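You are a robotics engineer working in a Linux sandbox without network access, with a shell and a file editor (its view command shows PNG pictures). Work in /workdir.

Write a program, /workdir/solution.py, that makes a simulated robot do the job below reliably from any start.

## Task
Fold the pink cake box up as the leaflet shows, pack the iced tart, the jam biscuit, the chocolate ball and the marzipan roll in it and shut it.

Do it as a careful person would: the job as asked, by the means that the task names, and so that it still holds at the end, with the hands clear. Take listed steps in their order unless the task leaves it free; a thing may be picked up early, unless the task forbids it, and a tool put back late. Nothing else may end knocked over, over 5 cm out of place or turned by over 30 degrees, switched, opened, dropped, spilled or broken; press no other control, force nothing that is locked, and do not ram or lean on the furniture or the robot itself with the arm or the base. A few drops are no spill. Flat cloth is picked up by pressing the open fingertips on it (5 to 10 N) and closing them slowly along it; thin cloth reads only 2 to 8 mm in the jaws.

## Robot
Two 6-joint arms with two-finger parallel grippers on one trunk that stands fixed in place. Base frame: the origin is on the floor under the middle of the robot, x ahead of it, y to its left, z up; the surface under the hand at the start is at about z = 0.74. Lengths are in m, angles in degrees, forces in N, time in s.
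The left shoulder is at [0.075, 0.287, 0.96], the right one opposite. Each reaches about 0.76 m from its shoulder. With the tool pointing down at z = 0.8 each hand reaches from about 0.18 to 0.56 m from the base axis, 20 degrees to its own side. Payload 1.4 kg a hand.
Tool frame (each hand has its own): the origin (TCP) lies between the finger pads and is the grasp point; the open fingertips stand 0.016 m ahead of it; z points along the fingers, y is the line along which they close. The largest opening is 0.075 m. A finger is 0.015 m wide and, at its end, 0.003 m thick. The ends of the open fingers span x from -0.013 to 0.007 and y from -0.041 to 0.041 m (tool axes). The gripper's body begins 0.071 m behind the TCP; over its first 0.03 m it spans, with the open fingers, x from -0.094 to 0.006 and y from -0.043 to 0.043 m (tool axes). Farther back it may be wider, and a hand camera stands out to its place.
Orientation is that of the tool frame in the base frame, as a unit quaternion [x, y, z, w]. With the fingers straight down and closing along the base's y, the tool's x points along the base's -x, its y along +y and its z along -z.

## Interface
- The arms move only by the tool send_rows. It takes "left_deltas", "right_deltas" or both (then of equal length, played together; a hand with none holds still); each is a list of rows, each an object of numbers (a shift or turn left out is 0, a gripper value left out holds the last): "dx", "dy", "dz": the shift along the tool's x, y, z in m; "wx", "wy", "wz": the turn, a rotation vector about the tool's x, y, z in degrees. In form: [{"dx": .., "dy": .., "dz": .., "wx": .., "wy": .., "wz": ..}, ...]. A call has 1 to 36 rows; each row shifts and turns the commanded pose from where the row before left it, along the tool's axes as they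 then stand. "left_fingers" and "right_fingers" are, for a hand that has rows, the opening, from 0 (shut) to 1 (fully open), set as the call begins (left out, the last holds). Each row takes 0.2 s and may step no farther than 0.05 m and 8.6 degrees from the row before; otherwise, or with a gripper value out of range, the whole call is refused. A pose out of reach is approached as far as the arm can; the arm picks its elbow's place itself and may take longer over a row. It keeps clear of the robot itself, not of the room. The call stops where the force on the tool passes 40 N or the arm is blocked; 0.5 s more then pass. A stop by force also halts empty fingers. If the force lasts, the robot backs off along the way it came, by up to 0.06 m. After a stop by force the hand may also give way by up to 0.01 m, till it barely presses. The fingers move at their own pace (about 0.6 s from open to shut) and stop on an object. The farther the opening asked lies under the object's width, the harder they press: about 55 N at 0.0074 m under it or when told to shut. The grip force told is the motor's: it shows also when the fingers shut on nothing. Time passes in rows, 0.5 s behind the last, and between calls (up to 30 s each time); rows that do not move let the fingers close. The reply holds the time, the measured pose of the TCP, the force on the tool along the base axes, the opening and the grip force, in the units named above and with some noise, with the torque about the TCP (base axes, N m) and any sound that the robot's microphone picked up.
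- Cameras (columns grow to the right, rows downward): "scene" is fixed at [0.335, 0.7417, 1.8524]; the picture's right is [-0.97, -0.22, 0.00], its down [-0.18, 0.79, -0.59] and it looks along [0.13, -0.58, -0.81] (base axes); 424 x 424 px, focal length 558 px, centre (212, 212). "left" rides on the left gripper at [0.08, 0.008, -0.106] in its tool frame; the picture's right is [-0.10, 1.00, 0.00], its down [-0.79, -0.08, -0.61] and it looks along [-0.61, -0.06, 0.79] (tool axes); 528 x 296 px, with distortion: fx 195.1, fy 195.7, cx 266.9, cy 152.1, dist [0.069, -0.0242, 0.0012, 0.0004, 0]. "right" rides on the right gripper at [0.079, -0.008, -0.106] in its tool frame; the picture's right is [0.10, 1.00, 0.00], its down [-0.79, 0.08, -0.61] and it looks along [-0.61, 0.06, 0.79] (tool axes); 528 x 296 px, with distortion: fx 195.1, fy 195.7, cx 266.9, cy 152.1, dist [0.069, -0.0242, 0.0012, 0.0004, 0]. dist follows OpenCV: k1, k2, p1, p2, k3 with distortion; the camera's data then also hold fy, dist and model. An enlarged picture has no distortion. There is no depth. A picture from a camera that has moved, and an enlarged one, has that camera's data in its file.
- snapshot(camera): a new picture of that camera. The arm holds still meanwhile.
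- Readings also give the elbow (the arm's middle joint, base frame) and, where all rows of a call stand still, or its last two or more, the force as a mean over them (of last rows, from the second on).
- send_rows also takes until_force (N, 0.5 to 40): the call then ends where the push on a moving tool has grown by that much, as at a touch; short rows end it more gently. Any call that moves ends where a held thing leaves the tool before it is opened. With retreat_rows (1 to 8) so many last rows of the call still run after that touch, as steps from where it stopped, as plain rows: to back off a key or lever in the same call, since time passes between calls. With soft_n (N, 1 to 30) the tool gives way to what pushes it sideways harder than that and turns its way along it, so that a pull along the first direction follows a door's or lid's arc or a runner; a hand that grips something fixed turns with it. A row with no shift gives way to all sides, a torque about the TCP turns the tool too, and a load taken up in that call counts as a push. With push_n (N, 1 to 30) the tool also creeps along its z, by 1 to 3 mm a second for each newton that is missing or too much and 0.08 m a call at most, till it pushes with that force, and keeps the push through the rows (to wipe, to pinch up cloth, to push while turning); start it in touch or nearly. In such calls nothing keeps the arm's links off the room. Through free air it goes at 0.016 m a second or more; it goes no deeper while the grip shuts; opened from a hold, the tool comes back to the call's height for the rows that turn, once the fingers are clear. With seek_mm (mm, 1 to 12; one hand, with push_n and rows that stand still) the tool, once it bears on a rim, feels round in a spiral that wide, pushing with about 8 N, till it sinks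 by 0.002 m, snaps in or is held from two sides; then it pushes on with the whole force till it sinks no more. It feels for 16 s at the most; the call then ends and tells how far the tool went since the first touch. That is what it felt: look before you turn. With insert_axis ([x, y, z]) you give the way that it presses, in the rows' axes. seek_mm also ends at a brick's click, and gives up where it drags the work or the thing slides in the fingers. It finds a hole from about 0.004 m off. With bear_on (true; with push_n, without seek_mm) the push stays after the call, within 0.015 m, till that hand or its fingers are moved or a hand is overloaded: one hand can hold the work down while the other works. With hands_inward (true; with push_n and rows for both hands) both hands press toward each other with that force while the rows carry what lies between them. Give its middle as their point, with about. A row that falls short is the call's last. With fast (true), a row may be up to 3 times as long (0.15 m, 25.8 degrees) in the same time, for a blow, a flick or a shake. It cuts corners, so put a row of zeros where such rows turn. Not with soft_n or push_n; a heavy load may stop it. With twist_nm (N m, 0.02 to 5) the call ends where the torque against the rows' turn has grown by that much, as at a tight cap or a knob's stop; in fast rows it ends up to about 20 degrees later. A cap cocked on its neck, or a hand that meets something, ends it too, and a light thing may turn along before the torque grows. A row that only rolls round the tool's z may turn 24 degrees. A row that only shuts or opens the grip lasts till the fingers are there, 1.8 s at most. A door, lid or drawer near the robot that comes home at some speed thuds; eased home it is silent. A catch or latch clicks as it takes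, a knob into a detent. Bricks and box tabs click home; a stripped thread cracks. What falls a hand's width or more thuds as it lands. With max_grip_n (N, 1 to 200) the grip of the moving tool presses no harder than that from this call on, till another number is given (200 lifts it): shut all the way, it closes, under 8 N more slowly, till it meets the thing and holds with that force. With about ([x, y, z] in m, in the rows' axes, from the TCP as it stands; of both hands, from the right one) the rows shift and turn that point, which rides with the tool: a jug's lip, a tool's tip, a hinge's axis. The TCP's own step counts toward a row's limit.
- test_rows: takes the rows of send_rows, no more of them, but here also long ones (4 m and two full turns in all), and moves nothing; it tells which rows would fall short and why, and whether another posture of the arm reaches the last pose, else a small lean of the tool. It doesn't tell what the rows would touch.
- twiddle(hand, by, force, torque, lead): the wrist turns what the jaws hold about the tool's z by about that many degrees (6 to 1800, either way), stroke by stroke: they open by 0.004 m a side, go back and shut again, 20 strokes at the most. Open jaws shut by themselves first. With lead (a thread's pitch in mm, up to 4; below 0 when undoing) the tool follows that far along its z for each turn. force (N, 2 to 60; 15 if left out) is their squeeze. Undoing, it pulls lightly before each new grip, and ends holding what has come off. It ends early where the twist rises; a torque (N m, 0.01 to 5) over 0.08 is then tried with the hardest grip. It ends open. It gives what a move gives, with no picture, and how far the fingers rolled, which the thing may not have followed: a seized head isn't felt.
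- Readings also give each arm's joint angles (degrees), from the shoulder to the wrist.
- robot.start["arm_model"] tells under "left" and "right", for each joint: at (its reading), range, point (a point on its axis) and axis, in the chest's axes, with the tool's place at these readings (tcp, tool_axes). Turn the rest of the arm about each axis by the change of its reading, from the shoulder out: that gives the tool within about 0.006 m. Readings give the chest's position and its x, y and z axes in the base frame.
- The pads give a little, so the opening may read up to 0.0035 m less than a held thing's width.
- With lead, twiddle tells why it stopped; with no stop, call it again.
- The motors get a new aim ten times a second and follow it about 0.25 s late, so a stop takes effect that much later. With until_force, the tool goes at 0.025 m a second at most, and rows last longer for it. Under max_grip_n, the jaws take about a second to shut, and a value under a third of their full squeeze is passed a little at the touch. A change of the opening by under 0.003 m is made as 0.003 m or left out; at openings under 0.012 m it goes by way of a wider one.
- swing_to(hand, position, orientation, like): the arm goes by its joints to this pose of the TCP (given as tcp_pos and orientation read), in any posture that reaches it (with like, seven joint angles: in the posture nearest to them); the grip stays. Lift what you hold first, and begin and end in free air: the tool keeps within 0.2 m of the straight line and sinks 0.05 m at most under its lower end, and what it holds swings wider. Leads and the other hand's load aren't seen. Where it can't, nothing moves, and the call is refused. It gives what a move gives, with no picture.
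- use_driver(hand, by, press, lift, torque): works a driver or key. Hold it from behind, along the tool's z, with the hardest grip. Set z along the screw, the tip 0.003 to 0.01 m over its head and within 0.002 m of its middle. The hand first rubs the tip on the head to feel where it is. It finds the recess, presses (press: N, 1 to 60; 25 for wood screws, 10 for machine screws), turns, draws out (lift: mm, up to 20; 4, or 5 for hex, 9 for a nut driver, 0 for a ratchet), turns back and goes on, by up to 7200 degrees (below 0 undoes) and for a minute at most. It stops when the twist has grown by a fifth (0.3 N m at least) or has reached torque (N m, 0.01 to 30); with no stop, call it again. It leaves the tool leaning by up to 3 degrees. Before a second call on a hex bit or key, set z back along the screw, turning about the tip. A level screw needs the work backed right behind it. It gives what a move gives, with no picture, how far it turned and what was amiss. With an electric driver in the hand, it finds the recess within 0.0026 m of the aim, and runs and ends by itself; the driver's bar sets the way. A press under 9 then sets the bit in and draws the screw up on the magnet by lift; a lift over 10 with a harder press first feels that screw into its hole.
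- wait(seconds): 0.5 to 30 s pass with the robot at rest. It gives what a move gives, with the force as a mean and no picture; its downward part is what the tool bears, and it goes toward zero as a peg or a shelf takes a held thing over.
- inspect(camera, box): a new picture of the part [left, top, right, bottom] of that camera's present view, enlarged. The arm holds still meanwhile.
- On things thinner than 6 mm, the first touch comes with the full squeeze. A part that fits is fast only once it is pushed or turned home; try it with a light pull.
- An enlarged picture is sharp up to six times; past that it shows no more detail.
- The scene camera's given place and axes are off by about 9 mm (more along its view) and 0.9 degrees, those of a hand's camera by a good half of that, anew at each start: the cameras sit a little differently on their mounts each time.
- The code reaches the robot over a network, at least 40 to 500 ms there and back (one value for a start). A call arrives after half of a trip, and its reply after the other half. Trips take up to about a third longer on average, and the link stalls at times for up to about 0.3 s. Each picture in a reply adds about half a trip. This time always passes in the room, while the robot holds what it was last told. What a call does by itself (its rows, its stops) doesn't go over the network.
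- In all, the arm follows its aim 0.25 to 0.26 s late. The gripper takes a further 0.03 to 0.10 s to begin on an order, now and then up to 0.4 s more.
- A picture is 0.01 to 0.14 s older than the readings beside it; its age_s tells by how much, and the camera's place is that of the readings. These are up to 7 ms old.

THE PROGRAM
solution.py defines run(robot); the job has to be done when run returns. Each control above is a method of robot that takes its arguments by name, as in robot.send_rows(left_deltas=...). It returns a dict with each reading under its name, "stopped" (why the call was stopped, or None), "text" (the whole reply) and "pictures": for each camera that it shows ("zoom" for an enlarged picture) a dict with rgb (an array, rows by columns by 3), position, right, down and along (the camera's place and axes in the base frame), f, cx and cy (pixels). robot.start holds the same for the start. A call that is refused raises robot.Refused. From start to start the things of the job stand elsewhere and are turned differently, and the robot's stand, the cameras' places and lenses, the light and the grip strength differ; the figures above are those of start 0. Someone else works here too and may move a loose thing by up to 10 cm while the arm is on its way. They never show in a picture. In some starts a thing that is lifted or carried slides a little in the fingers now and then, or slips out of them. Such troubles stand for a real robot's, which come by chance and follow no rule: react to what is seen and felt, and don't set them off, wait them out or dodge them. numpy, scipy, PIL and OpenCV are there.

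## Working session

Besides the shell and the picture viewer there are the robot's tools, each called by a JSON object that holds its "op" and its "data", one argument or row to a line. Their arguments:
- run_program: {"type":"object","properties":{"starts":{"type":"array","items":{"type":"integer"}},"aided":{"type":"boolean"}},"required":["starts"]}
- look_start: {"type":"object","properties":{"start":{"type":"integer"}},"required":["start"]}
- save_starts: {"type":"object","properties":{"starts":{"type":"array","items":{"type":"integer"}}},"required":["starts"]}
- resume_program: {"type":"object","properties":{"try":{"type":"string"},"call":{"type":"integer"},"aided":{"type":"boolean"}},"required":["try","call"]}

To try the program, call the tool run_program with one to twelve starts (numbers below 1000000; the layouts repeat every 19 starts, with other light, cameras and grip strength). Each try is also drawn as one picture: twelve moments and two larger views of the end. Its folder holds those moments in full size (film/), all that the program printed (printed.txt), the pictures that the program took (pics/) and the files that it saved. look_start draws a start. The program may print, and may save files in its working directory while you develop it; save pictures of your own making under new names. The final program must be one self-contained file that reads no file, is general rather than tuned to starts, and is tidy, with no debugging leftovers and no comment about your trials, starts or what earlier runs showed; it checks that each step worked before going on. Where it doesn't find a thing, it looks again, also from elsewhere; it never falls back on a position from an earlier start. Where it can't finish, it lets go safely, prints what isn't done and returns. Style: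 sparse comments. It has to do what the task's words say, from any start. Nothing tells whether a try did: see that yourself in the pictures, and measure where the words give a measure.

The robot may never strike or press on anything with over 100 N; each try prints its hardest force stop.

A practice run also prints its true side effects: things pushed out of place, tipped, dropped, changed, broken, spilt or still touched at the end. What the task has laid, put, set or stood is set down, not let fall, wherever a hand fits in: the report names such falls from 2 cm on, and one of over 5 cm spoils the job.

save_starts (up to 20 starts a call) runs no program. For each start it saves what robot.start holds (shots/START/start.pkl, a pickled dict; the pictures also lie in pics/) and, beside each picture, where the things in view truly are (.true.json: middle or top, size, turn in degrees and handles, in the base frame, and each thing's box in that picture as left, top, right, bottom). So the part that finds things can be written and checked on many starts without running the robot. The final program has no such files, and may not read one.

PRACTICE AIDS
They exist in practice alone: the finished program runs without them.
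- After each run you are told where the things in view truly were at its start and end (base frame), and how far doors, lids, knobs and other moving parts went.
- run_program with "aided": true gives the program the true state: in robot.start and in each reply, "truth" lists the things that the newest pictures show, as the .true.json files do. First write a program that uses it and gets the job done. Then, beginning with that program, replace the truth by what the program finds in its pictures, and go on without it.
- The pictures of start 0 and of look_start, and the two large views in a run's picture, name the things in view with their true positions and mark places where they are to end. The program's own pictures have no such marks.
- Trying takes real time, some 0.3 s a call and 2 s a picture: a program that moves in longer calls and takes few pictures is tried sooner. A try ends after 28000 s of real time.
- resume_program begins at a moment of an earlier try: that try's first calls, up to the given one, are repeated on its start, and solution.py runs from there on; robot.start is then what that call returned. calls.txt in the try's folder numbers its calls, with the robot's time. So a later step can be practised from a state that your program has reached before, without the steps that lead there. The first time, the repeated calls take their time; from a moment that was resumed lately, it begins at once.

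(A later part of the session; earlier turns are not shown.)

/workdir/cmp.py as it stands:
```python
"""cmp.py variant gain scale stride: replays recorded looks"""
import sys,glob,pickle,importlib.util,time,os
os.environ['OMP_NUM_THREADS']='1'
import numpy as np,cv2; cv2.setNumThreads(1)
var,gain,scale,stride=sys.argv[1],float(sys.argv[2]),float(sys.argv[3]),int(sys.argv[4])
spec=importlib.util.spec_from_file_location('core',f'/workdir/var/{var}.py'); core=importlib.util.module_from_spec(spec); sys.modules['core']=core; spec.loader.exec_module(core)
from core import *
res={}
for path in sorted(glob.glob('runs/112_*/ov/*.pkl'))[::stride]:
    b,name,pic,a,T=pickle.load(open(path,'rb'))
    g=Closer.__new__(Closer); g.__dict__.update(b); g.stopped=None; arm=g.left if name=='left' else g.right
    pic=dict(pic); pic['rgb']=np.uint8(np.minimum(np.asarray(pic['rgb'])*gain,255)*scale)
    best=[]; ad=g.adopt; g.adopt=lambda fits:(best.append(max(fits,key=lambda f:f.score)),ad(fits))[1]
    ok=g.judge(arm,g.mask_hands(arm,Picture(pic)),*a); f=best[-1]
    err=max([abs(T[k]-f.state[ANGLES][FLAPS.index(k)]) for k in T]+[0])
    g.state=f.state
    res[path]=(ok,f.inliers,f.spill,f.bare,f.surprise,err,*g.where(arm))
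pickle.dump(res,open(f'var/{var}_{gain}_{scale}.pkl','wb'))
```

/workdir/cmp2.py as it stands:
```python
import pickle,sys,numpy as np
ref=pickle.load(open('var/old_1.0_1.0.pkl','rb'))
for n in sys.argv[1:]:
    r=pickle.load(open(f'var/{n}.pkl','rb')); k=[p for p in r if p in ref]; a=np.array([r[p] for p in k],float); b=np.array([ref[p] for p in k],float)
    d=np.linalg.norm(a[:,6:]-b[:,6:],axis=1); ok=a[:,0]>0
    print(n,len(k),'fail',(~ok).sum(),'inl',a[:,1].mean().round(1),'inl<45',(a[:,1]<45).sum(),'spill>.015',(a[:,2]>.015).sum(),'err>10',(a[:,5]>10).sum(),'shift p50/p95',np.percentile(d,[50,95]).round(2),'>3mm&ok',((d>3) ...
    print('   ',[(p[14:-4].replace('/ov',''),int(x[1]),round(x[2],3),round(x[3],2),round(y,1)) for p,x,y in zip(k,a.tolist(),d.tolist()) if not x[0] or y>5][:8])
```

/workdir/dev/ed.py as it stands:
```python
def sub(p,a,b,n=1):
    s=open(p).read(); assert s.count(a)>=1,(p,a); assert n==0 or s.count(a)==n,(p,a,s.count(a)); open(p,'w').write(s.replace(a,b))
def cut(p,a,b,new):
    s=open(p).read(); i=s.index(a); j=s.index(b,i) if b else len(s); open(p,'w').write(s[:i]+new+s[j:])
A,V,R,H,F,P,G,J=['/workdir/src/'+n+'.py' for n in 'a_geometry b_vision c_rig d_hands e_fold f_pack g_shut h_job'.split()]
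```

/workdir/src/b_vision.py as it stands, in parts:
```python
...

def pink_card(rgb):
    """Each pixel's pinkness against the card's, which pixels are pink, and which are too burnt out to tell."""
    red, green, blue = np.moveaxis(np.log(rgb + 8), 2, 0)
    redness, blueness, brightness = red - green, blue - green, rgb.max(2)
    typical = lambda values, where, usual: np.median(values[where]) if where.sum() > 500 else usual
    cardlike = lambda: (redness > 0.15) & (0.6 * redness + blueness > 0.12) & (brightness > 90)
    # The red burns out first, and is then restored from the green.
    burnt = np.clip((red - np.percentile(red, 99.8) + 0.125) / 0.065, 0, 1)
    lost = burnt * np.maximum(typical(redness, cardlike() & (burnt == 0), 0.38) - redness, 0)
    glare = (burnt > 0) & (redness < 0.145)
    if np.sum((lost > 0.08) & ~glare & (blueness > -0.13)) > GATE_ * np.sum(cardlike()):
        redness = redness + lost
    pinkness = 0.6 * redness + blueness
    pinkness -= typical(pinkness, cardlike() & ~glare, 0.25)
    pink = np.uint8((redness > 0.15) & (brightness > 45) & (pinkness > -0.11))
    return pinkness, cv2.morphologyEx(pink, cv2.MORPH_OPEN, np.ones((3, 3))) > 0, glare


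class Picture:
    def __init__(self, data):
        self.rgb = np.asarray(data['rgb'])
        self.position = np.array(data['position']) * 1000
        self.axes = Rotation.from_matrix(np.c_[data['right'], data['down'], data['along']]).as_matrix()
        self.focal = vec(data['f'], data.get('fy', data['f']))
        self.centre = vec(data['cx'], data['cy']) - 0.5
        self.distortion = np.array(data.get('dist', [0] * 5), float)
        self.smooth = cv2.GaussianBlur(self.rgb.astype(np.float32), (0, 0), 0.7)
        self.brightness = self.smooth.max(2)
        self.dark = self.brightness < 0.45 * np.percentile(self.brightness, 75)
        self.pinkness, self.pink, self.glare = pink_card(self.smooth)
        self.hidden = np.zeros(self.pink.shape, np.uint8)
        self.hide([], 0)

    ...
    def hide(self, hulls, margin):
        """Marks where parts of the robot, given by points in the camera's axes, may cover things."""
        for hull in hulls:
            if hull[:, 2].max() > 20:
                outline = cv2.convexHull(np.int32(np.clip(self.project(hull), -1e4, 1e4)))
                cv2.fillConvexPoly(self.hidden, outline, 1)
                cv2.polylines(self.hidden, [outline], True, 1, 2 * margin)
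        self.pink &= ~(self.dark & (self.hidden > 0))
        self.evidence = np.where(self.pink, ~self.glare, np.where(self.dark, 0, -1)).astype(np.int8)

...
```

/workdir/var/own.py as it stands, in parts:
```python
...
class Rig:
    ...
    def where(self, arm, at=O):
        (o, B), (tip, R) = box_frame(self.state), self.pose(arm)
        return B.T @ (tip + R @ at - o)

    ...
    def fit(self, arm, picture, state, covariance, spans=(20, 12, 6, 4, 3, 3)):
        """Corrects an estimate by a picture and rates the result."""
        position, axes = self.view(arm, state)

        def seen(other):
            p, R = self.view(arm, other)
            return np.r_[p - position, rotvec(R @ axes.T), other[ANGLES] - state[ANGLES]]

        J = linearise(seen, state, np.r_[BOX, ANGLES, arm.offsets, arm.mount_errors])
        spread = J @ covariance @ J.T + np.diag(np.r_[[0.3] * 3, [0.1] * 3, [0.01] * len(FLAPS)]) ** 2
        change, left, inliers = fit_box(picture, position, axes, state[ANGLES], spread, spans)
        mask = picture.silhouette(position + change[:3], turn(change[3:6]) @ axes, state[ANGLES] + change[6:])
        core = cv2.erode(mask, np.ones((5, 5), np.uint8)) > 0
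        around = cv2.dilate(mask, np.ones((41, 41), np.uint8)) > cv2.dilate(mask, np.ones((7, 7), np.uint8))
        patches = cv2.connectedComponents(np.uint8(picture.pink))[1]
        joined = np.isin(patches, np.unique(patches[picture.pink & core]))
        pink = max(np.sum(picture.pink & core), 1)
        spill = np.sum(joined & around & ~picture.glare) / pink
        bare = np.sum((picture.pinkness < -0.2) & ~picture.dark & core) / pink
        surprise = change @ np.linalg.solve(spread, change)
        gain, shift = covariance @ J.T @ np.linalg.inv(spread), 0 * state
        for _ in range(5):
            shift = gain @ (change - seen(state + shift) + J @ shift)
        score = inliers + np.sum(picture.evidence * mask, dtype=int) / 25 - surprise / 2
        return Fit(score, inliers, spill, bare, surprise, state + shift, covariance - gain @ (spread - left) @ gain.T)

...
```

View /workdir/m.png

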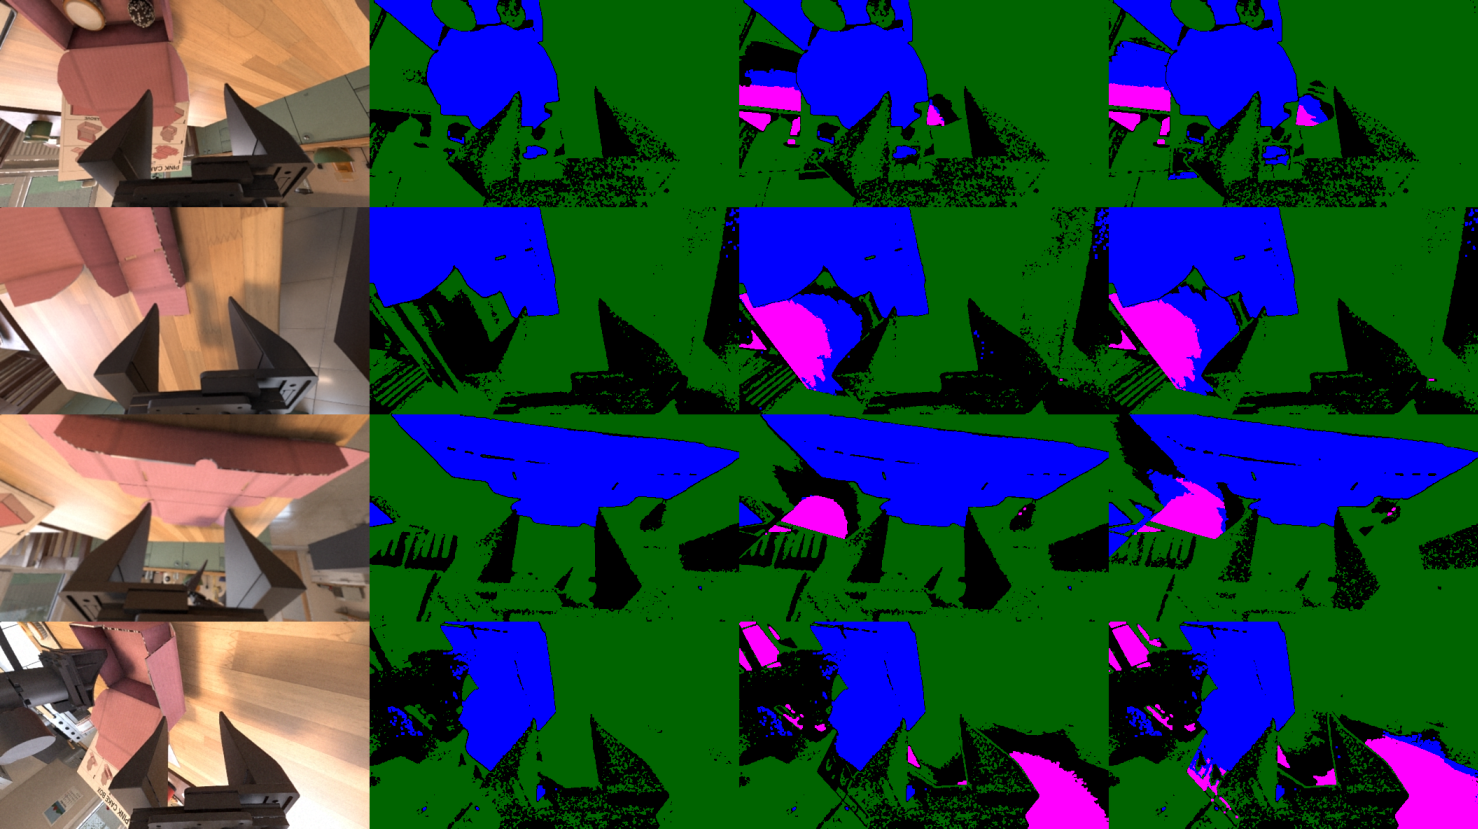

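```bash
cd /workdir && python3 - <<'E'
import sys
sys.path.insert(0,'dev')
from ed import *
cut(V,"def pink_card(rgb):","class Picture:\n",'''def pink_card(rgb):
    """Each pixel's pinkness against the card's, which pixels are pink, and how much red each may have lost."""
    red, green, blue = np.moveaxis(np.log(rgb + 8), 2, 0)
    # In strong light the red burns out first; it's restored from the green.
    lost = np.clip((red - np.percentile(red, 99.8) + 0.125) / 0.065, 0, 1) * np.maximum(green + RATIO_ - red, 0)
    pinkness = 0.6 * (red + lost) + blue - 1.6 * green
    reddish = (red + lost > green + 0.15) & (rgb.max(2) > 45)
    candidates = pinkness[reddish & (red > green + 0.14) & (pinkness > 0.12) & (rgb.max(2) > 90)]
    pinkness -= np.median(candidates) if len(candidates) > 500 else 0.25
    return pinkness, cv2.morphologyEx(np.uint8(reddish & (pinkness > -0.11)), cv2.MORPH_OPEN, np.ones((3, 3))) > 0, lost


''')
sub(V,"self.pinkness, self.pink, self.glare = pink_card","self.pinkness, self.pink, self.lost_red = pink_card")
sub(V,"np.where(self.pink, ~self.glare,","np.where(self.pink, self.lost_red < RATIO_ - 0.145,")
sub(R,"joined & around & ~picture.glare)","joined & around & (picture.lost_red < 0.03))")
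E
cat src/*.py | sed 's/RATIO_/0.39/g' > var/a39.py; cat src/*.py | sed 's/RATIO_/0.33/g' > var/a33.py
(python3 cmp.py a39 1 1 2; python3 cmp.py a39 1.45 0.86 4; python3 cmp.py a39 1.8 1 4 ) & (cd /workdir; python3 cmp.py a33 1 1 2; python3 cmp.py a33 1.45 0.86 4;  python3 cmp.py a33 1.8 1 4); wait; cd /workdir; python3 cmp2.py a39_1.0_1.0 a33_1.0_1.0 a39_1.45_0.86 a33_1.45_0.86 a39_1.8_1.0 a33_1.8_1.0
```

```text
a39_1.0_1.0 444 fail 0 inl 167.6 inl<45 0 spill>.015 27 err>10 13 shift p50/p95 [0.13 1.12] >3mm&ok 5 >8 0
    []
a33_1.0_1.0 444 fail 0 inl 169.2 inl<45 0 spill>.015 26 err>10 11 shift p50/p95 [0.08 0.87] >3mm&ok 4 >8 0
    []
a39_1.45_0.86 222 fail 0 inl 152.2 inl<45 1 spill>.015 10 err>10 8 shift p50/p95 [0.4  2.23] >3mm&ok 5 >8 1
    [('40804/269', 169, 0.006, 0.01, 12.7)]
a33_1.45_0.86 222 fail 1 inl 153.4 inl<45 2 spill>.015 10 err>10 7 shift p50/p95 [0.31 2.15] >3mm&ok 4 >8 0
    [('40397/408', 0, 0.0, 741.0, 254.4)]
a39_1.8_1.0 222 fail 2 inl 133.1 inl<45 5 spill>.015 8 err>10 8 shift p50/p95 [0.63 4.05] >3mm&ok 17 >8 2
    [('39997/121', 164, 0.007, 0.0, 6.4), ('39997/317', 13, 0.193, 0.22, 217.5), ('39997/459', 7, 0.137, 0.12, 136.7), ('39997/548', 193, 0.0, 0.28, 11.7), ('40268/145', 234, 0.003, 0.0, 5.2), ('41340/560', 102, 0.0, 0.0, 8.1), ('41474/141', 135, 0.0, 0.0, 5.7)]
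a33_1.8_1.0 222 fail 14 inl 128.5 inl<45 14 spill>.015 18 err>10 10 shift p50/p95 [ 0.68 64.27] >3mm&ok 19 >8 1
    [('39997/317', 14, 0.18, 0.56, 193.8), ('39997/459', 15, 0.339, 0.03, 144.4), ('40268/145', 245, 0.002, 0.0, 5.5), ('40268/283', 15, 0.307, 0.05, 193.2), ('40268/330', 35, 0.584, 0.32, 262.6), ('40268/471', 0, 0.462, 0.39, 304.3), ('40397/262', 11, 0.121, 0.07, 197.3), ('40397/352', 202, 0.0, 0.68, 0.4)]
```

```bash
cd /workdir && grep -n "RATIO_" src/*.py && cat src/b_vision.py
```

```text
src/b_vision.py:7:    lost = np.clip((red - np.percentile(red, 99.8) + 0.125) / 0.065, 0, 1) * np.maximum(green + RATIO_ - red, 0)
src/b_vision.py:46:        self.evidence = np.where(self.pink, self.lost_red < RATIO_ - 0.145, np.where(self.dark, 0, -1)).astype(np.int8)
# ---------------------------------------------------------------- pictures

def pink_card(rgb):
    """Each pixel's pinkness against the card's, which pixels are pink, and how much red each may have lost."""
    red, green, blue = np.moveaxis(np.log(rgb + 8), 2, 0)
    # In strong light the red burns out first; it's restored from the green.
    lost = np.clip((red - np.percentile(red, 99.8) + 0.125) / 0.065, 0, 1) * np.maximum(green + RATIO_ - red, 0)
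    pinkness = 0.6 * (red + lost) + blue - 1.6 * green
    reddish = (red + lost > green + 0.15) & (rgb.max(2) > 45)
    candidates = pinkness[reddish & (red > green + 0.14) & (pinkness > 0.12) & (rgb.max(2) > 90)]
    pinkness -= np.median(candidates) if len(candidates) > 500 else 0.25
    return pinkness, cv2.morphologyEx(np.uint8(reddish & (pinkness > -0.11)), cv2.MORPH_OPEN, np.ones((3, 3))) > 0, lost


class Picture:
    def __init__(self, data):
        self.rgb = np.asarray(data['rgb'])
        self.position = np.array(data['position']) * 1000
        self.axes = Rotation.from_matrix(np.c_[data['right'], data['down'], data['along']]).as_matrix()
        self.focal = vec(data['f'], data.get('fy', data['f']))
        self.centre = vec(data['cx'], data['cy']) - 0.5
        self.distortion = np.array(data.get('dist', [0] * 5), float)
        self.smooth = cv2.GaussianBlur(self.rgb.astype(np.float32), (0, 0), 0.7)
        self.brightness = self.smooth.max(2)
        self.dark = self.brightness < 0.45 * np.percentile(self.brightness, 75)
        self.pinkness, self.pink, self.lost_red = pink_card(self.smooth)
        self.hidden = np.zeros(self.pink.shape, np.uint8)
        self.hide([], 0)

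    def project(self, points):
        """Pixels of points given in the camera's axes."""
        xy = points[..., :2] / np.maximum(points[..., 2:], 2)
        r2 = np.minimum(np.sum(xy * xy, -1, keepdims=True), 3)
        k1, k2, p1, p2, _ = self.distortion
        xy = xy * (1 + k1 * r2 + k2 * r2 * r2 + 2 * (xy @ [p2, p1])[..., None] * (r2 < 3)) + r2 * [p2, p1]
        return self.centre + self.focal * xy

    def hide(self, hulls, margin):
        """Marks where parts of the robot, given by points in the camera's axes, may cover things."""
        for hull in hulls:
            if hull[:, 2].max() > 20:
                outline = cv2.convexHull(np.int32(np.clip(self.project(hull), -1e4, 1e4)))
                cv2.fillConvexPoly(self.hidden, outline, 1)
                cv2.polylines(self.hidden, [outline], True, 1, 2 * margin)
        self.pink &= ~(self.dark & (self.hidden > 0))
        self.evidence = np.where(self.pink, self.lost_red < RATIO_ - 0.145, np.where(self.dark, 0, -1)).astype(np.int8)

    def holds(self, pixels, border=0):
        return np.all((pixels >= border) & (pixels <= np.array(self.rgb.shape[1::-1]) - 1 - border), -1)

    def lookup(self, image, pixels):
        """The image's value at each pixel, 0 outside of it."""
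        inside = self.holds(pixels)
        u, v = np.moveaxis(np.rint(pixels * inside[..., None]).astype(int), -1, 0)
        return image[v, u] * inside

    def silhouette(self, position, axes, angles):
        pixels = self.project((place(angles, RIM, RIM_OWNER)[0] - position) @ axes)
        pixels = np.int32(np.clip(pixels, -2e4, 2e4) * 8)
        mask = np.zeros(self.rgb.shape[:2], np.uint8)
        for i in range(len(PANELS)):
            cv2.fillPoly(mask, [pixels[RIM_OWNER == i]], 1, shift=3)
        return mask

    def agreement(self, position, axes, angles):
        return int(np.sum(self.evidence * self.silhouette(position, axes, angles)))

    def match_outline(self, position, axes, angles, span):
        """The rim points on the box's silhouette, with the pixel and normal of the pink edge nearest to each."""
        points, frames = place(angles, RIM + RIM_STEP / 2, RIM_OWNER)
        facing = np.sign(np.sum(frames[:, :, 2] * (position - points), 1))[:, None]
        points = points + facing * frames[:, :, 2] * CARD / 2
        pixels = self.project((points - position) @ axes)
        ahead = points + 0.2 * np.einsum('nij,nj->ni', frames, RIM_STEP)
        normals = (self.project((ahead - position) @ axes) - pixels)[:, ::-1] * [-1, 1]
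        normals /= np.linalg.norm(normals, axis=1, keepdims=True) + 1e-9
        mask = self.silhouette(position, axes, angles).astype(int)
        side = self.lookup(mask, pixels - 3.5 * normals) - self.lookup(mask, pixels + 3.5 * normals)
        use = np.flatnonzero((side != 0) & self.holds(pixels, 5) & ((points - position) @ axes[:, 2] > 40))
        pixels, normals = pixels[use], normals[use] * side[use, None]
        offsets = np.arange(-span - 3, span + 3.1, 0.5)
        where = np.moveaxis(pixels[:, None] + offsets[:, None] * normals[:, None], -1, 0)[::-1]
        pinkness = map_coordinates(self.pinkness, where, order=1, mode='nearest')
        brightness = map_coordinates(self.brightness, where, order=1, mode='nearest')
        slope = -2 * gaussian_filter1d(pinkness, 2, order=1, axis=1)
        hidden = map_coordinates(self.hidden, where, order=0, mode='nearest') > 0
        lit = np.roll(brightness, -6, 1) > 0.6 * np.roll(brightness, 6, 1)
        beyond = self.lookup(self.pink, np.moveaxis(where[::-1], 0, -1) + 7 * normals[:, None])
        usable = (lit | ~hidden) & (np.roll(pinkness, 6, 1) > -0.13) & (beyond == 0)
        usable[:, :6] = usable[:, -6:] = False
        best = np.argmax(slope * usable * np.exp(-0.35 * (offsets / span) ** 2), 1).clip(1, len(offsets) - 2)
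        rows = np.arange(len(use))
        a, b, c = (slope[rows, best + k] for k in (-1, 0, 1))
        shift = offsets[best] + np.clip(0.25 * (a - c) / np.minimum(a - 2 * b + c, -1e-9), -0.5, 0.5)
        found = (b > 0.035) & usable[rows, best]
        local = (RIM + RIM_STEP / 2 + facing * Z * CARD / 2)[use][found]
        return local, RIM_OWNER[use][found], (pixels + shift[:, None] * normals)[found], normals[found]

    def fingertips(self, expected):
        """The pixels where the flanks of the two open fingers meet, or None against a busy background."""
        grey = cv2.GaussianBlur(self.rgb.astype(np.float32).max(2), (0, 0), 0.5)
        tips = []
        for u0, v0 in np.rint(expected).astype(int):
            patch = grey[v0 - 22:v0 + 45, u0 - 35:u0 + 36]
            finger, ground = np.percentile(patch[-12:], 10), np.median(patch[:15])
            labels = cv2.connectedComponents(np.uint8(patch < finger + 0.45 * (ground - finger)))[1]
            if not labels[-1].any():
                return None
            blob = labels == np.bincount(labels[-1][labels[-1] > 0]).argmax()
            top = np.flatnonzero(blob.any(1))[0]
            if not 2 <= top <= 42:
                return None
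            rows, flanks = np.arange(top + 4, top + 20), []
            for row in rows:
                columns = np.flatnonzero(blob[row])
                if columns[0] < 5 or columns[-1] > 65:
                    return None
                for column, way in ((columns[0], -1), (columns[-1], 1)):
                    profile = patch[row, column + way * np.arange(-2, 5)]
                    low, high = min(profile[:3].min(), patch[row, columns].min() + 15), profile[-2:].mean()
                    below = np.flatnonzero(profile[:-1] < (low + high) / 2)
                    if len(below) == 0 or high - low < 25:
                        return None
                    k = below[-1]
                    part = ((low + high) / 2 - profile[k]) / max(profile[k + 1] - profile[k], 1e-3)
                    flanks.append(column + way * (k - 2 + part))
            flanks = np.reshape(flanks, (-1, 2))
            slopes, starts = np.polyfit(rows, flanks, 1)
            if np.std(rows[:, None] * slopes + starts - flanks, 0).max() > 0.5:
                return None
            row = (7 - (starts[1] - starts[0])) / (slopes[1] - slopes[0])
            tips.append((u0 - 35 + np.mean(slopes * row + starts), v0 - 22 + row))
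        return np.array(tips)


def fit_box(picture, position, axes, angles, covariance, spans):
    """Corrects the camera's pose in the box's frame and the flaps' angles, whose joint covariance is given.
    Returns the correction, its covariance and how many rim points agree with it."""
    prior = np.linalg.inv(covariance)
    change, information, inliers = np.zeros(len(prior)), prior, 0
    for span in spans:
        p, R, a = position + change[:3], turn(change[3:6]) @ axes, angles + change[6:]
        local, owners, pixels, normals = picture.match_outline(p, R, a, span)
        if len(local) < 12:
            return change, np.linalg.inv(information), 0

        def misfit(d):
            points = place(angles + d[6:], local, owners)[0] - position - d[:3]
            return np.sum((picture.project(points @ turn(d[3:6]) @ axes) - pixels) * normals, 1)

        error = misfit(change)
        J = np.array([(misfit(change + 0.01 * e) - error) / 0.01 for e in np.eye(len(prior))]).T
        error, origin = error - J @ change, change
        for k in range(10):
            weights = 0.4 / (1 + ((error + J @ change) / max(0.8, span / 3 * 0.75 ** k)) ** 2)
            information = J.T @ (J * weights[:, None]) + prior
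            change = -np.linalg.solve(information, J.T @ (weights * error))
        inliers = int(np.sum(np.abs(misfit(change)) < 1.3))
        if span <= 6 and np.abs(J @ (change - origin)).max() < 0.5:
            break
    return change, np.linalg.inv(information), inliers


def search_box(views, angles, centre, reach, yaws):
    """The box poses (x, y, yaw) around centre that best cover the pink in views of (picture, position, axes)."""
    points = place(angles, FACE, FACE_OWNER)[0]
    shifts = np.mgrid[-reach:reach + 1:12, -reach:reach + 1:12, 0:1].reshape(3, -1).T + vec(*centre[:2], TABLE)
    best = []
    for yaw in yaws:
        score = 0
        for picture, position, axes in views:
            worth = cv2.GaussianBlur(np.where(picture.evidence < 0, -2, picture.evidence).astype(np.float32), (0, 0), 3)
            seen = np.float32((shifts - position) @ axes)[:, None] + np.float32(points @ rot(Z, yaw).T @ axes)
            area = (np.linalg.norm(position - shifts.mean(0)) / np.maximum(seen[..., 2], 80)) ** 2
            score = score + np.sum(picture.lookup(worth, picture.project(seen)) * area, 1)
        best.append((score.max(), *shifts[score.argmax(), :2], yaw))
    best = np.array(best)
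    peaks = (best[:, 0] >= np.roll(best[:, 0], 1)) & (best[:, 0] >= np.roll(best[:, 0], -1))
    return best[peaks][np.argsort(-best[peaks, 0])][:3, 1:]


# ---------------------------------------------------------------- the cakes

# Colours as yellowness, redness, lightness and speckle against the tray's.
PAPER, ICING, PASTRY, DOUGH, JAM, SPRINKLED, DIPPED, MARZIPAN = np.array([
    [0.08, 0.05, -0.25, 0], [-0.12, -0.04, 0.08, 0], [0.35, 0.2, -0.1, 0], [0.31, 0.1, -0.08, 0],
    [0.05, 0.55, -0.18, 0], [0, 0.05, -0.42, 0.45], [0, 0.07, -0.4, 0], [0.4, -0.28, -0.17, 0]])
TRAY, FLOOR = TABLE + 4, TABLE + CARD
GROUNDS = {TRAY: np.zeros(4), TABLE: vec(0.22, 0.15, -0.06, 0), FLOOR: vec(-0.05, 0.4, -0.2, 0)}
# A cake's shape is a pile of (colour, rings as radius and place along its axis); the roll lies on its side.
Cake = namedtuple('Cake', 'width height spot shape')
CAKES = {
    'iced tart': Cake(54, 25, (26, -35), [
        (PAPER, (20, 0), (26.5, 15)), (PASTRY, (25.5, 15), (24.5, 21)), (ICING, (21.5, 22), (17, 25))]),
    'jam biscuit': Cake(48, 24, (-22, 30), [
        (PAPER, (18, 0), (23.5, 11)), (DOUGH, (22.5, 11), (21.5, 17), (15, 23)), (JAM, (9.5, 24))]),
    'chocolate ball': Cake(42, 30, (24, 45), [
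        (PAPER, (15, 0), (19, 11)), (SPRINKLED, (17, 11), (15, 19), (6, 27))]),
    'marzipan roll': Cake(26, 25, (-25, -36), [
        (DIPPED, (13, -33), (13, -20)), (MARZIPAN, (12.5, -20), (12.5, 20)), (DIPPED, (13, 20), (13, 33))]),
}
RING = np.array([heading(angle) for angle in range(0, 360, 15)])
Find = namedtuple('Find', 'score foot axis')


def draw_cake(cake, foot, axis, eye, pixel):
    """How a cake looks from eye, cast on the level 15 above its foot, and the mask of it and its surroundings."""
    half, centre = int(64 / pixel), foot + 15 * Z
    mask = np.zeros((2 * half + 1, 2 * half + 1), np.uint8)
    image = np.float32(mask[..., None] + GROUNDS[foot[2]])
    base, R = foot, np.eye(3)
    if axis is not None:
        base, R = foot + cake.height / 2 * Z, rot(Z, axis + 180 * (heading(axis) @ (eye - foot) < 0)) @ rot(Y, 90)
    for colour, *rings in cake.shape:
        points = base + np.vstack([radius * RING + along * Z for radius, along in rings]) @ R.T - eye
        cast = eye + points * (centre[2] - eye[2]) / points[:, 2:] - centre
        outline = cv2.convexHull(np.int32(16 * (half + cast[:, 1::-1] / pixel)))
        cv2.fillConvexPoly(image, outline, colour.tolist(), shift=4)
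        cv2.fillConvexPoly(mask, outline, 1, shift=4)
    blur = np.hypot(np.linalg.norm(eye - foot) / 170, 1.5) / pixel
    return cv2.GaussianBlur(image, (0, 0), blur), cv2.distanceTransform(1 - mask, cv2.DIST_L2, 3) < 8 / pixel


def match_cake(colours, picture, eye, axes, cake, foot, turns, reach, pixel):
    """The best place for a cake within a square around foot."""
    n = int(reach / pixel) + int(64 / pixel)
    grid = np.mgrid[-n:n + 1, -n:n + 1, 0:1][..., 0].transpose(1, 2, 0) * pixel + foot + 15 * Z
    pixels = np.float32(picture.project((grid - eye) @ axes))
    seen = np.float32(picture.lookup(1 - picture.hidden, pixels))
    if seen.mean() < 0.1:
        return Find(0, foot, None)
    patch = cv2.GaussianBlur(cv2.remap(colours, pixels, None, cv2.INTER_LINEAR), (0, 0), 1.5 / pixel) * seen[..., None]
    power, finds = np.sum(patch ** 2, 2), []
    slide = lambda image, kernel: cv2.matchTemplate(image, np.float32(kernel), cv2.TM_CCORR)
    for axis in turns:
        drawing, mask = draw_cake(cake, foot, axis, eye, pixel)
        drawing = (drawing - drawing[mask].mean(0)) * mask[..., None]
        count = np.maximum(slide(seen, mask), 1)
        means = [slide(patch[..., k], mask) / count for k in range(4)]
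        common = slide(patch, drawing) - sum(means[k] * slide(seen, drawing[..., k]) for k in range(4))
        spread, energy = slide(power, mask) - count * sum(mean ** 2 for mean in means), np.sum(drawing ** 2)
        scores = common / np.sqrt(energy * np.maximum(spread, 0.25 * energy))
        best = np.unravel_index(scores.argmax(), scores.shape)
        finds.append(Find(scores[best], foot + np.r_[np.array(best) - int(reach / pixel), 0] * pixel, axis))
    return max(finds, key=attrgetter('score'))


def find_cake(picture, eye, axes, name, around, reach):
    """Searches a picture for a cake that stands within reach of a place, and on its level."""
    cake, lying = CAKES[name], name == 'marzipan roll'
    plain = logs = np.log(picture.smooth + 8)
    size = max(2, int(700 / np.linalg.norm(around - eye)))
    if name == 'chocolate ball':
        disc = cv2.getStructuringElement(cv2.MORPH_ELLIPSE, (2 * size + 1,) * 2)
        plain = cv2.morphologyEx(logs, cv2.MORPH_OPEN, disc)
    speckle = cv2.GaussianBlur(np.minimum(4 * (logs - plain).mean(2), 1), (0, 0), size / 2)
    colours = np.float32(np.dstack([plain @ np.array([[0.5, 0.5, -1], [1, -1, 0], [0.16, 0.16, 0.08]]).T, speckle]))
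    match = lambda *arguments: match_cake(colours, picture, eye, axes, cake, *arguments)
    count = int(np.ceil(reach / 60))
    tiles = (np.arange(count) * 2 + 1 - count) * reach / count
    finds = [match(around + [dx, dy, 0], range(0, 180, 20) if lying else [None], reach / count, 3)
             for dx, dy in product(tiles, tiles)]
    finds = sorted(finds, key=attrgetter('score'))[-3:]
    for span, step, pixel in ((8, 5, 1.5), (3, 1.5, 0.7)):
        finds = [match(foot, axis + step * np.arange(-2, 3) if lying else [None], span, pixel)
                 for score, foot, axis in finds if score > 0]
    return max(finds, key=attrgetter('score'), default=Find(0, around, None))
```

```bash
cd /workdir && cat mk.py && cat dev/build.py && ls runs | tail -30
```

```text
"""builds the self-contained program from src without the notes"""
import glob,re,sys
s=''.join(open(f).read() for f in sorted(glob.glob('/workdir/src/*.py')))
s=s.replace("    def note(self, *a):\n        pass\n\n","").replace("self.best = best =","best =")
s=''.join(l for l in s.splitlines(True) if not re.match(r'\s*self\.note\(',l))
compile(s,'solution.py','exec'); open(sys.argv[1] if len(sys.argv)>1 else '/workdir/solution.py','w').write(s)
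import glob
open('/workdir/dev/core.py','w').write(''.join(open(f).read() for f in sorted(glob.glob('/workdir/src/*.py'))))
106_start2865
107_start2865
108_start2865
109_start2865
110_start2865
111_start2865
112_start39997
112_start40132
112_start40268
112_start40397
112_start40535
112_start40669
112_start40804
112_start40938
112_start41072
112_start41206
112_start41340
112_start41474
113_start50004
113_start50214
113_start50424
113_start50617
113_start50830
113_start51040
113_start51253
113_start51470
113_start51661
113_start51872
113_start52083
113_start52295
```

```bash
cd /workdir && python3 - <<'E'
import sys
sys.path.insert(0,'dev')
from ed import *
sub(V,"""def pink_card(rgb):
""","""CARD_REDNESS = 0.39


def pink_card(rgb):
""")
sub(V,"green + RATIO_ - red, 0)","green + CARD_REDNESS - red, 0)")
sub(V,"self.lost_red < RATIO_ - 0.145","self.lost_red < 0.245")
E
python3 dev/build.py; python3 mk.py var/sol114.py; python3 lint.py var/sol114.py; sed -n 1,18p src/b_vision.py; cat src/a_geometry.py
```

```text
default only pinch squeeze
default only pinch tilt
default only scoop opening
default only sweep_ear push
default only lift_edge push
default only hold_ear lean
default only fold_right_wing top
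default only crease_left_wing top
default only crease_tuck top
1904 lines; >120: 0 >130: 0 max 120
# ---------------------------------------------------------------- pictures

CARD_REDNESS = 0.39


def pink_card(rgb):
    """Each pixel's pinkness against the card's, which pixels are pink, and how much red each may have lost."""
    red, green, blue = np.moveaxis(np.log(rgb + 8), 2, 0)
    # In strong light the red burns out first; it's restored from the green.
    lost = np.clip((red - np.percentile(red, 99.8) + 0.125) / 0.065, 0, 1) * np.maximum(green + CARD_REDNESS - red, 0)
    pinkness = 0.6 * (red + lost) + blue - 1.6 * green
    reddish = (red + lost > green + 0.15) & (rgb.max(2) > 45)
    candidates = pinkness[reddish & (red > green + 0.14) & (pinkness > 0.12) & (rgb.max(2) > 90)]
    pinkness -= np.median(candidates) if len(candidates) > 500 else 0.25
    return pinkness, cv2.morphologyEx(np.uint8(reddish & (pinkness > -0.11)), cv2.MORPH_OPEN, np.ones((3, 3))) > 0, lost


class Picture:
"""Folds the roll-end cake box, packs the four cakes and shuts it. Lengths are in mm, angles in degrees."""
from collections import namedtuple
from itertools import product
from operator import attrgetter

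import cv2
import numpy as np
from scipy.ndimage import gaussian_filter1d, map_coordinates
from scipy.spatial.distance import cdist
from scipy.spatial.transform import Rotation

X, Y, Z = np.eye(3)
O = np.zeros(3)
DOWN = np.diag([-1.0, 1.0, -1.0])
TABLE = 740.0


class Failure(Exception):
    pass


def vec(*values):
    return np.array(values, float)


def unit(v):
    return np.asarray(v, float) / np.linalg.norm(v)


def turn(rotvec):
    return cv2.Rodrigues(np.radians(np.asarray(rotvec, float)))[0]


def rot(axis, angle):
    return turn(unit(axis) * angle)


def rotvec(R):
    return np.degrees(Rotation.from_matrix(R).as_rotvec())


def heading(angle):
    return rot(Z, angle) @ X


def bearing(v):
    return np.degrees(np.arctan2(v[1], v[0]))


def wrap(angle, period=360):
    return (angle + period / 2) % period - period / 2


# ---------------------------------------------------------------- arm kinematics; a pose is (fingertips, tool axes)

TIP = vec(0, 0, 16)
JOINT_RANGE = np.array([[-148, 173], [-88, 118], [32, 175], [-88, 88], [2, 178], [-118, 118]], float)
JOINT_STIFFNESS = vec(80, 80, 80, 10, 10, 10) * 1000
JOINT_DRAG = vec(0.1, 0.35, 0.28, 0.17, 0.17, 0.17)
UPPER_ARM, FOREARM, ELBOW_BEND, REACH = 264.0, 252.3, np.radians(13.77), 507.0


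def shoulder(side):
    return vec(60, 300 * side, 960)


def inverse(side, tip, R, reach=np.inf):
    wrist = tip - 43.8 * R[:, 0] - 182.4 * R[:, 2] - shoulder(side)
    out = heading(bearing(wrist))
    z = R[:, 2]
    pitch = np.arctan2(z @ out, z[2]) % (2 * np.pi)
    r, h = wrist @ out - 20 - 74 * np.sin(pitch), wrist[2] - 74 * np.cos(pitch)
    r = min(r, np.sqrt(reach ** 2 - h * h))
    c = (r * r + h * h - UPPER_ARM ** 2 - FOREARM ** 2) / (2 * UPPER_ARM * FOREARM)
    elbow = np.arccos(np.clip(c, -1, 1))
    q2 = np.arctan2(r, h) - np.arctan2(FOREARM * np.sin(elbow), UPPER_ARM + FOREARM * np.cos(elbow))
    q3 = elbow + ELBOW_BEND
    x = out * np.cos(pitch) - Z * np.sin(pitch)
    roll = np.arctan2(np.cross(x, R[:, 0]) @ z, x @ R[:, 0])
    lean = np.arcsin(np.clip(z @ np.cross(Z, out), -1, 1))
    return np.degrees([-side * np.arctan2(out[1], out[0]), q2, q3, pitch - q2 - q3,
                       np.pi / 2 + side * lean, -side * roll])


def links(side, joints):
    """The pose, and a point on each joint's axis and that axis."""
    q = np.radians(joints)
    out = heading(-side * joints[0])
    across = vec(-out[1], out[0], 0)
    link = lambda a: out * np.sin(a) + Z * np.cos(a)
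    pitch = q[1] + q[2] + q[3]
    p2 = shoulder(side) + 20 * out
    p3 = p2 + UPPER_ARM * link(q[1])
    p4 = p3 + FOREARM * link(q[1] + q[2] - ELBOW_BEND)
    p5 = p4 + 74 * link(pitch)
    lean = side * (q[4] - np.pi / 2)
    x0, z = link(pitch + np.pi / 2), link(pitch) * np.cos(lean) + across * np.sin(lean)
    x = rot(z, -side * joints[5]) @ x0
    points = np.array([shoulder(side), p2, p3, p4, p5, p5])
    axes = np.array([-side * Z, across, across, across, -side * x0, -side * z])
    return p5 + 43.8 * x + 182.4 * z, np.c_[x, np.cross(z, x), z], points, axes


def forward(side, joints):
    return links(side, joints)[:2]


def jacobian(side, joints):
    tip, _, points, axes = links(side, joints)
    return np.c_[np.cross(axes, tip - points), axes].T


def within_reach(side, tip, R):
    """The pose, drawn in toward the shoulder and turned as far as the joints' ranges call for."""
    return forward(side, np.clip(inverse(side, tip, R, 504), JOINT_RANGE[:, 0] + 2, JOINT_RANGE[:, 1] - 2))


def joint_margin(joints):
    return min(np.min(joints - JOINT_RANGE[:, 0]), np.min(JOINT_RANGE[:, 1] - joints))


HAND_BALLS = np.array([[-50, 0, -155], [-80, 54, -84], [-80, -54, -84], [85, 0, -134], [15, 0, -120],
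                       [-12, 55, -55], [-12, -55, -55], [0, 30, -10], [0, -30, -10]], float)
BALL_RADII = vec(50, 20, 20, 36, 22, 28, 24, 22, 14, 14, 14, 8, 12, 12, 8, 8)


def arm_balls(side, joints):
    """The centres of balls that cover the arm from the elbow on."""
    tip, R, (_, _, elbow, wrist, hub, _), axes = links(side, joints)
    motor = 75 * side * axes[4]
    return np.r_[np.linspace(elbow, wrist, 4), [(wrist + hub) / 2 + motor, hub + motor, hub], tip + HAND_BALLS @ R.T]


def hand_hulls(opening):
    """The corners of the two fingers and of the gripper's body, in the tool's axes from the fingertips."""
    finger = np.array([[4, 0, 0], [-4, 3, 0], *product((7, -70), (0, 27), (-86,))]) + opening / 2 * Y
    return finger, finger * [1, -1, 1], np.array(list(product((7, -94), (-50, 50), (-86, -110))))


def hand_distance(points, opening):
    """How far points, given in the tool's axes from the fingertips, are from the fingers, gripper and camera."""
    x, y, height = points[:, 0], np.abs(points[:, 1]), -points[:, 2]
    fingers = np.max([x - 7, 0.6 * (-x - 7 - 1.4 * height), opening / 2 - y, y - opening / 2 - 2.5 - 0.3 * height,
                      -height, height - 63], 0)
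    body = np.max([x - 7, -x - 94, y - 40 - 0.27 * opening, 63 - height], 0)
    return np.min([fingers, body, np.linalg.norm(points - [80, 0, -130], axis=1) - 30], 0)


# ---------------------------------------------------------------- the box; x points to the lid, y to the left

CARD = 1.5
HALF_DEPTH, HALF_WIDTH, HEIGHT = 58.5, 90.8, 52.0
FRONT = [(-100.2, 3), (-103, 7.4), (-110.5, 10.5), (-110.5, 88.5), (-58.5, 88.5)]
EAR = [(60, 88.5), (60, 138.5), (64.5, 142.5), (93, 142.5), (106.5, 118), (109, 88.5)]
WING = [(112.5, 82.4), (114.5, 91), (120, 100), (133, 112), (146, 120), (158, 125.5), (202.5, 125.5), (217.5, 82.4)]


def mirrored(half):
    return half + [(x, -y) for x, y in half[::-1]]


def scaled(outline, sx, sy):
    return [(x * sx, y * sy) for x, y in outline]


# Each panel: its parent, a point on its crease, the crease's axis and its outline on the flat blank.
PANELS = {
    'floor': (None, O, X, mirrored([(-58.5, 90.8), (58.5, 90.8)])),
    'front': ('floor', -58.5 * X, Y, mirrored(FRONT)),
    'back': ('floor', 58.5 * X, -Y, mirrored([(58.5, 88.5), (110.7, 88.5)])),
    'lid': ('back', 110.7 * X, -Y, mirrored([(110.7, 82.4), (223.5, 82.4)])),
    'tuck': ('lid', 223.5 * X, -Y, mirrored([(223.5, 78), (247, 78), (256, 76), (263, 71), (267.5, 64), (269.5, 55)])),
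}
for _name, _s in (('left', 1), ('right', -1)):
    for _part, _parent, _y, _outline in (
            ('outer', 'floor', 90.8, [(-58.5, 90.8), (-58.5, 142.8), (58.5, 142.8), (58.5, 90.8)]),
            ('top', _name + ' outer', 142.8, [(-55.5, 142.8), (-55.5, 147.6), (55.5, 147.6), (55.5, 142.8)]),
            ('inner', _name + ' top', 147.6, [(-55.5, 147.6), (-52.7, 197.2), (52.7, 197.2), (55.5, 147.6)]),
            ('front ear', 'front', 88.5, scaled(EAR, -1, 1)),
            ('back ear', 'back', 88.5, EAR),
            ('wing', 'lid', 82.4, WING)):
        PANELS[f'{_name} {_part}'] = (_parent, _y * _s * Y, _s * X, scaled(_outline, 1, _s))
FLAPS = list(PANELS)[1:]


def panel_frames(angles):
    """Where each panel's flat coordinates lie in the box's frame, for the angles of FLAPS."""
    frames = {'floor': (CARD / 2 * Z, np.eye(3))}
    for name, angle in zip(FLAPS, angles):
        parent, point, axis, _ = PANELS[name]
        (o, R), Q = frames[parent], turn(axis * angle)
        frames[name] = (o + R @ (point - Q @ point), R @ Q)
    return frames


def rim_points(step):
    points, tangents, owners = [], [], []
    for i, (_, _, _, outline) in enumerate(PANELS.values()):
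        corners = np.c_[outline, np.zeros(len(outline))]
        for a, b in zip(corners, np.roll(corners, -1, 0)):
            n = int(np.ceil(np.linalg.norm(b - a) / step))
            points += [a + (b - a) * k / n for k in range(n)]
            tangents += [(b - a) / n] * n
            owners += [i] * n
    return np.array(points), np.array(tangents), np.array(owners)


def face_points(step):
    grid = np.mgrid[-110:270:step, -192:197:step].reshape(2, -1).T.astype(float)
    inside = [(x, y, 0, i) for i, panel in enumerate(PANELS.values()) for x, y in grid
              if cv2.pointPolygonTest(np.float32(panel[3]), (x, y), True) > 1]
    return np.array(inside)[:, :3], np.array(inside)[:, 3].astype(int)


RIM, RIM_STEP, RIM_OWNER = rim_points(5)
FACE, FACE_OWNER = face_points(16)


def place(angles, points, owners):
    origins, axes = map(np.array, zip(*panel_frames(angles).values()))
    return origins[owners] + np.einsum('nij,nj->ni', axes[owners], points), axes[owners]
```

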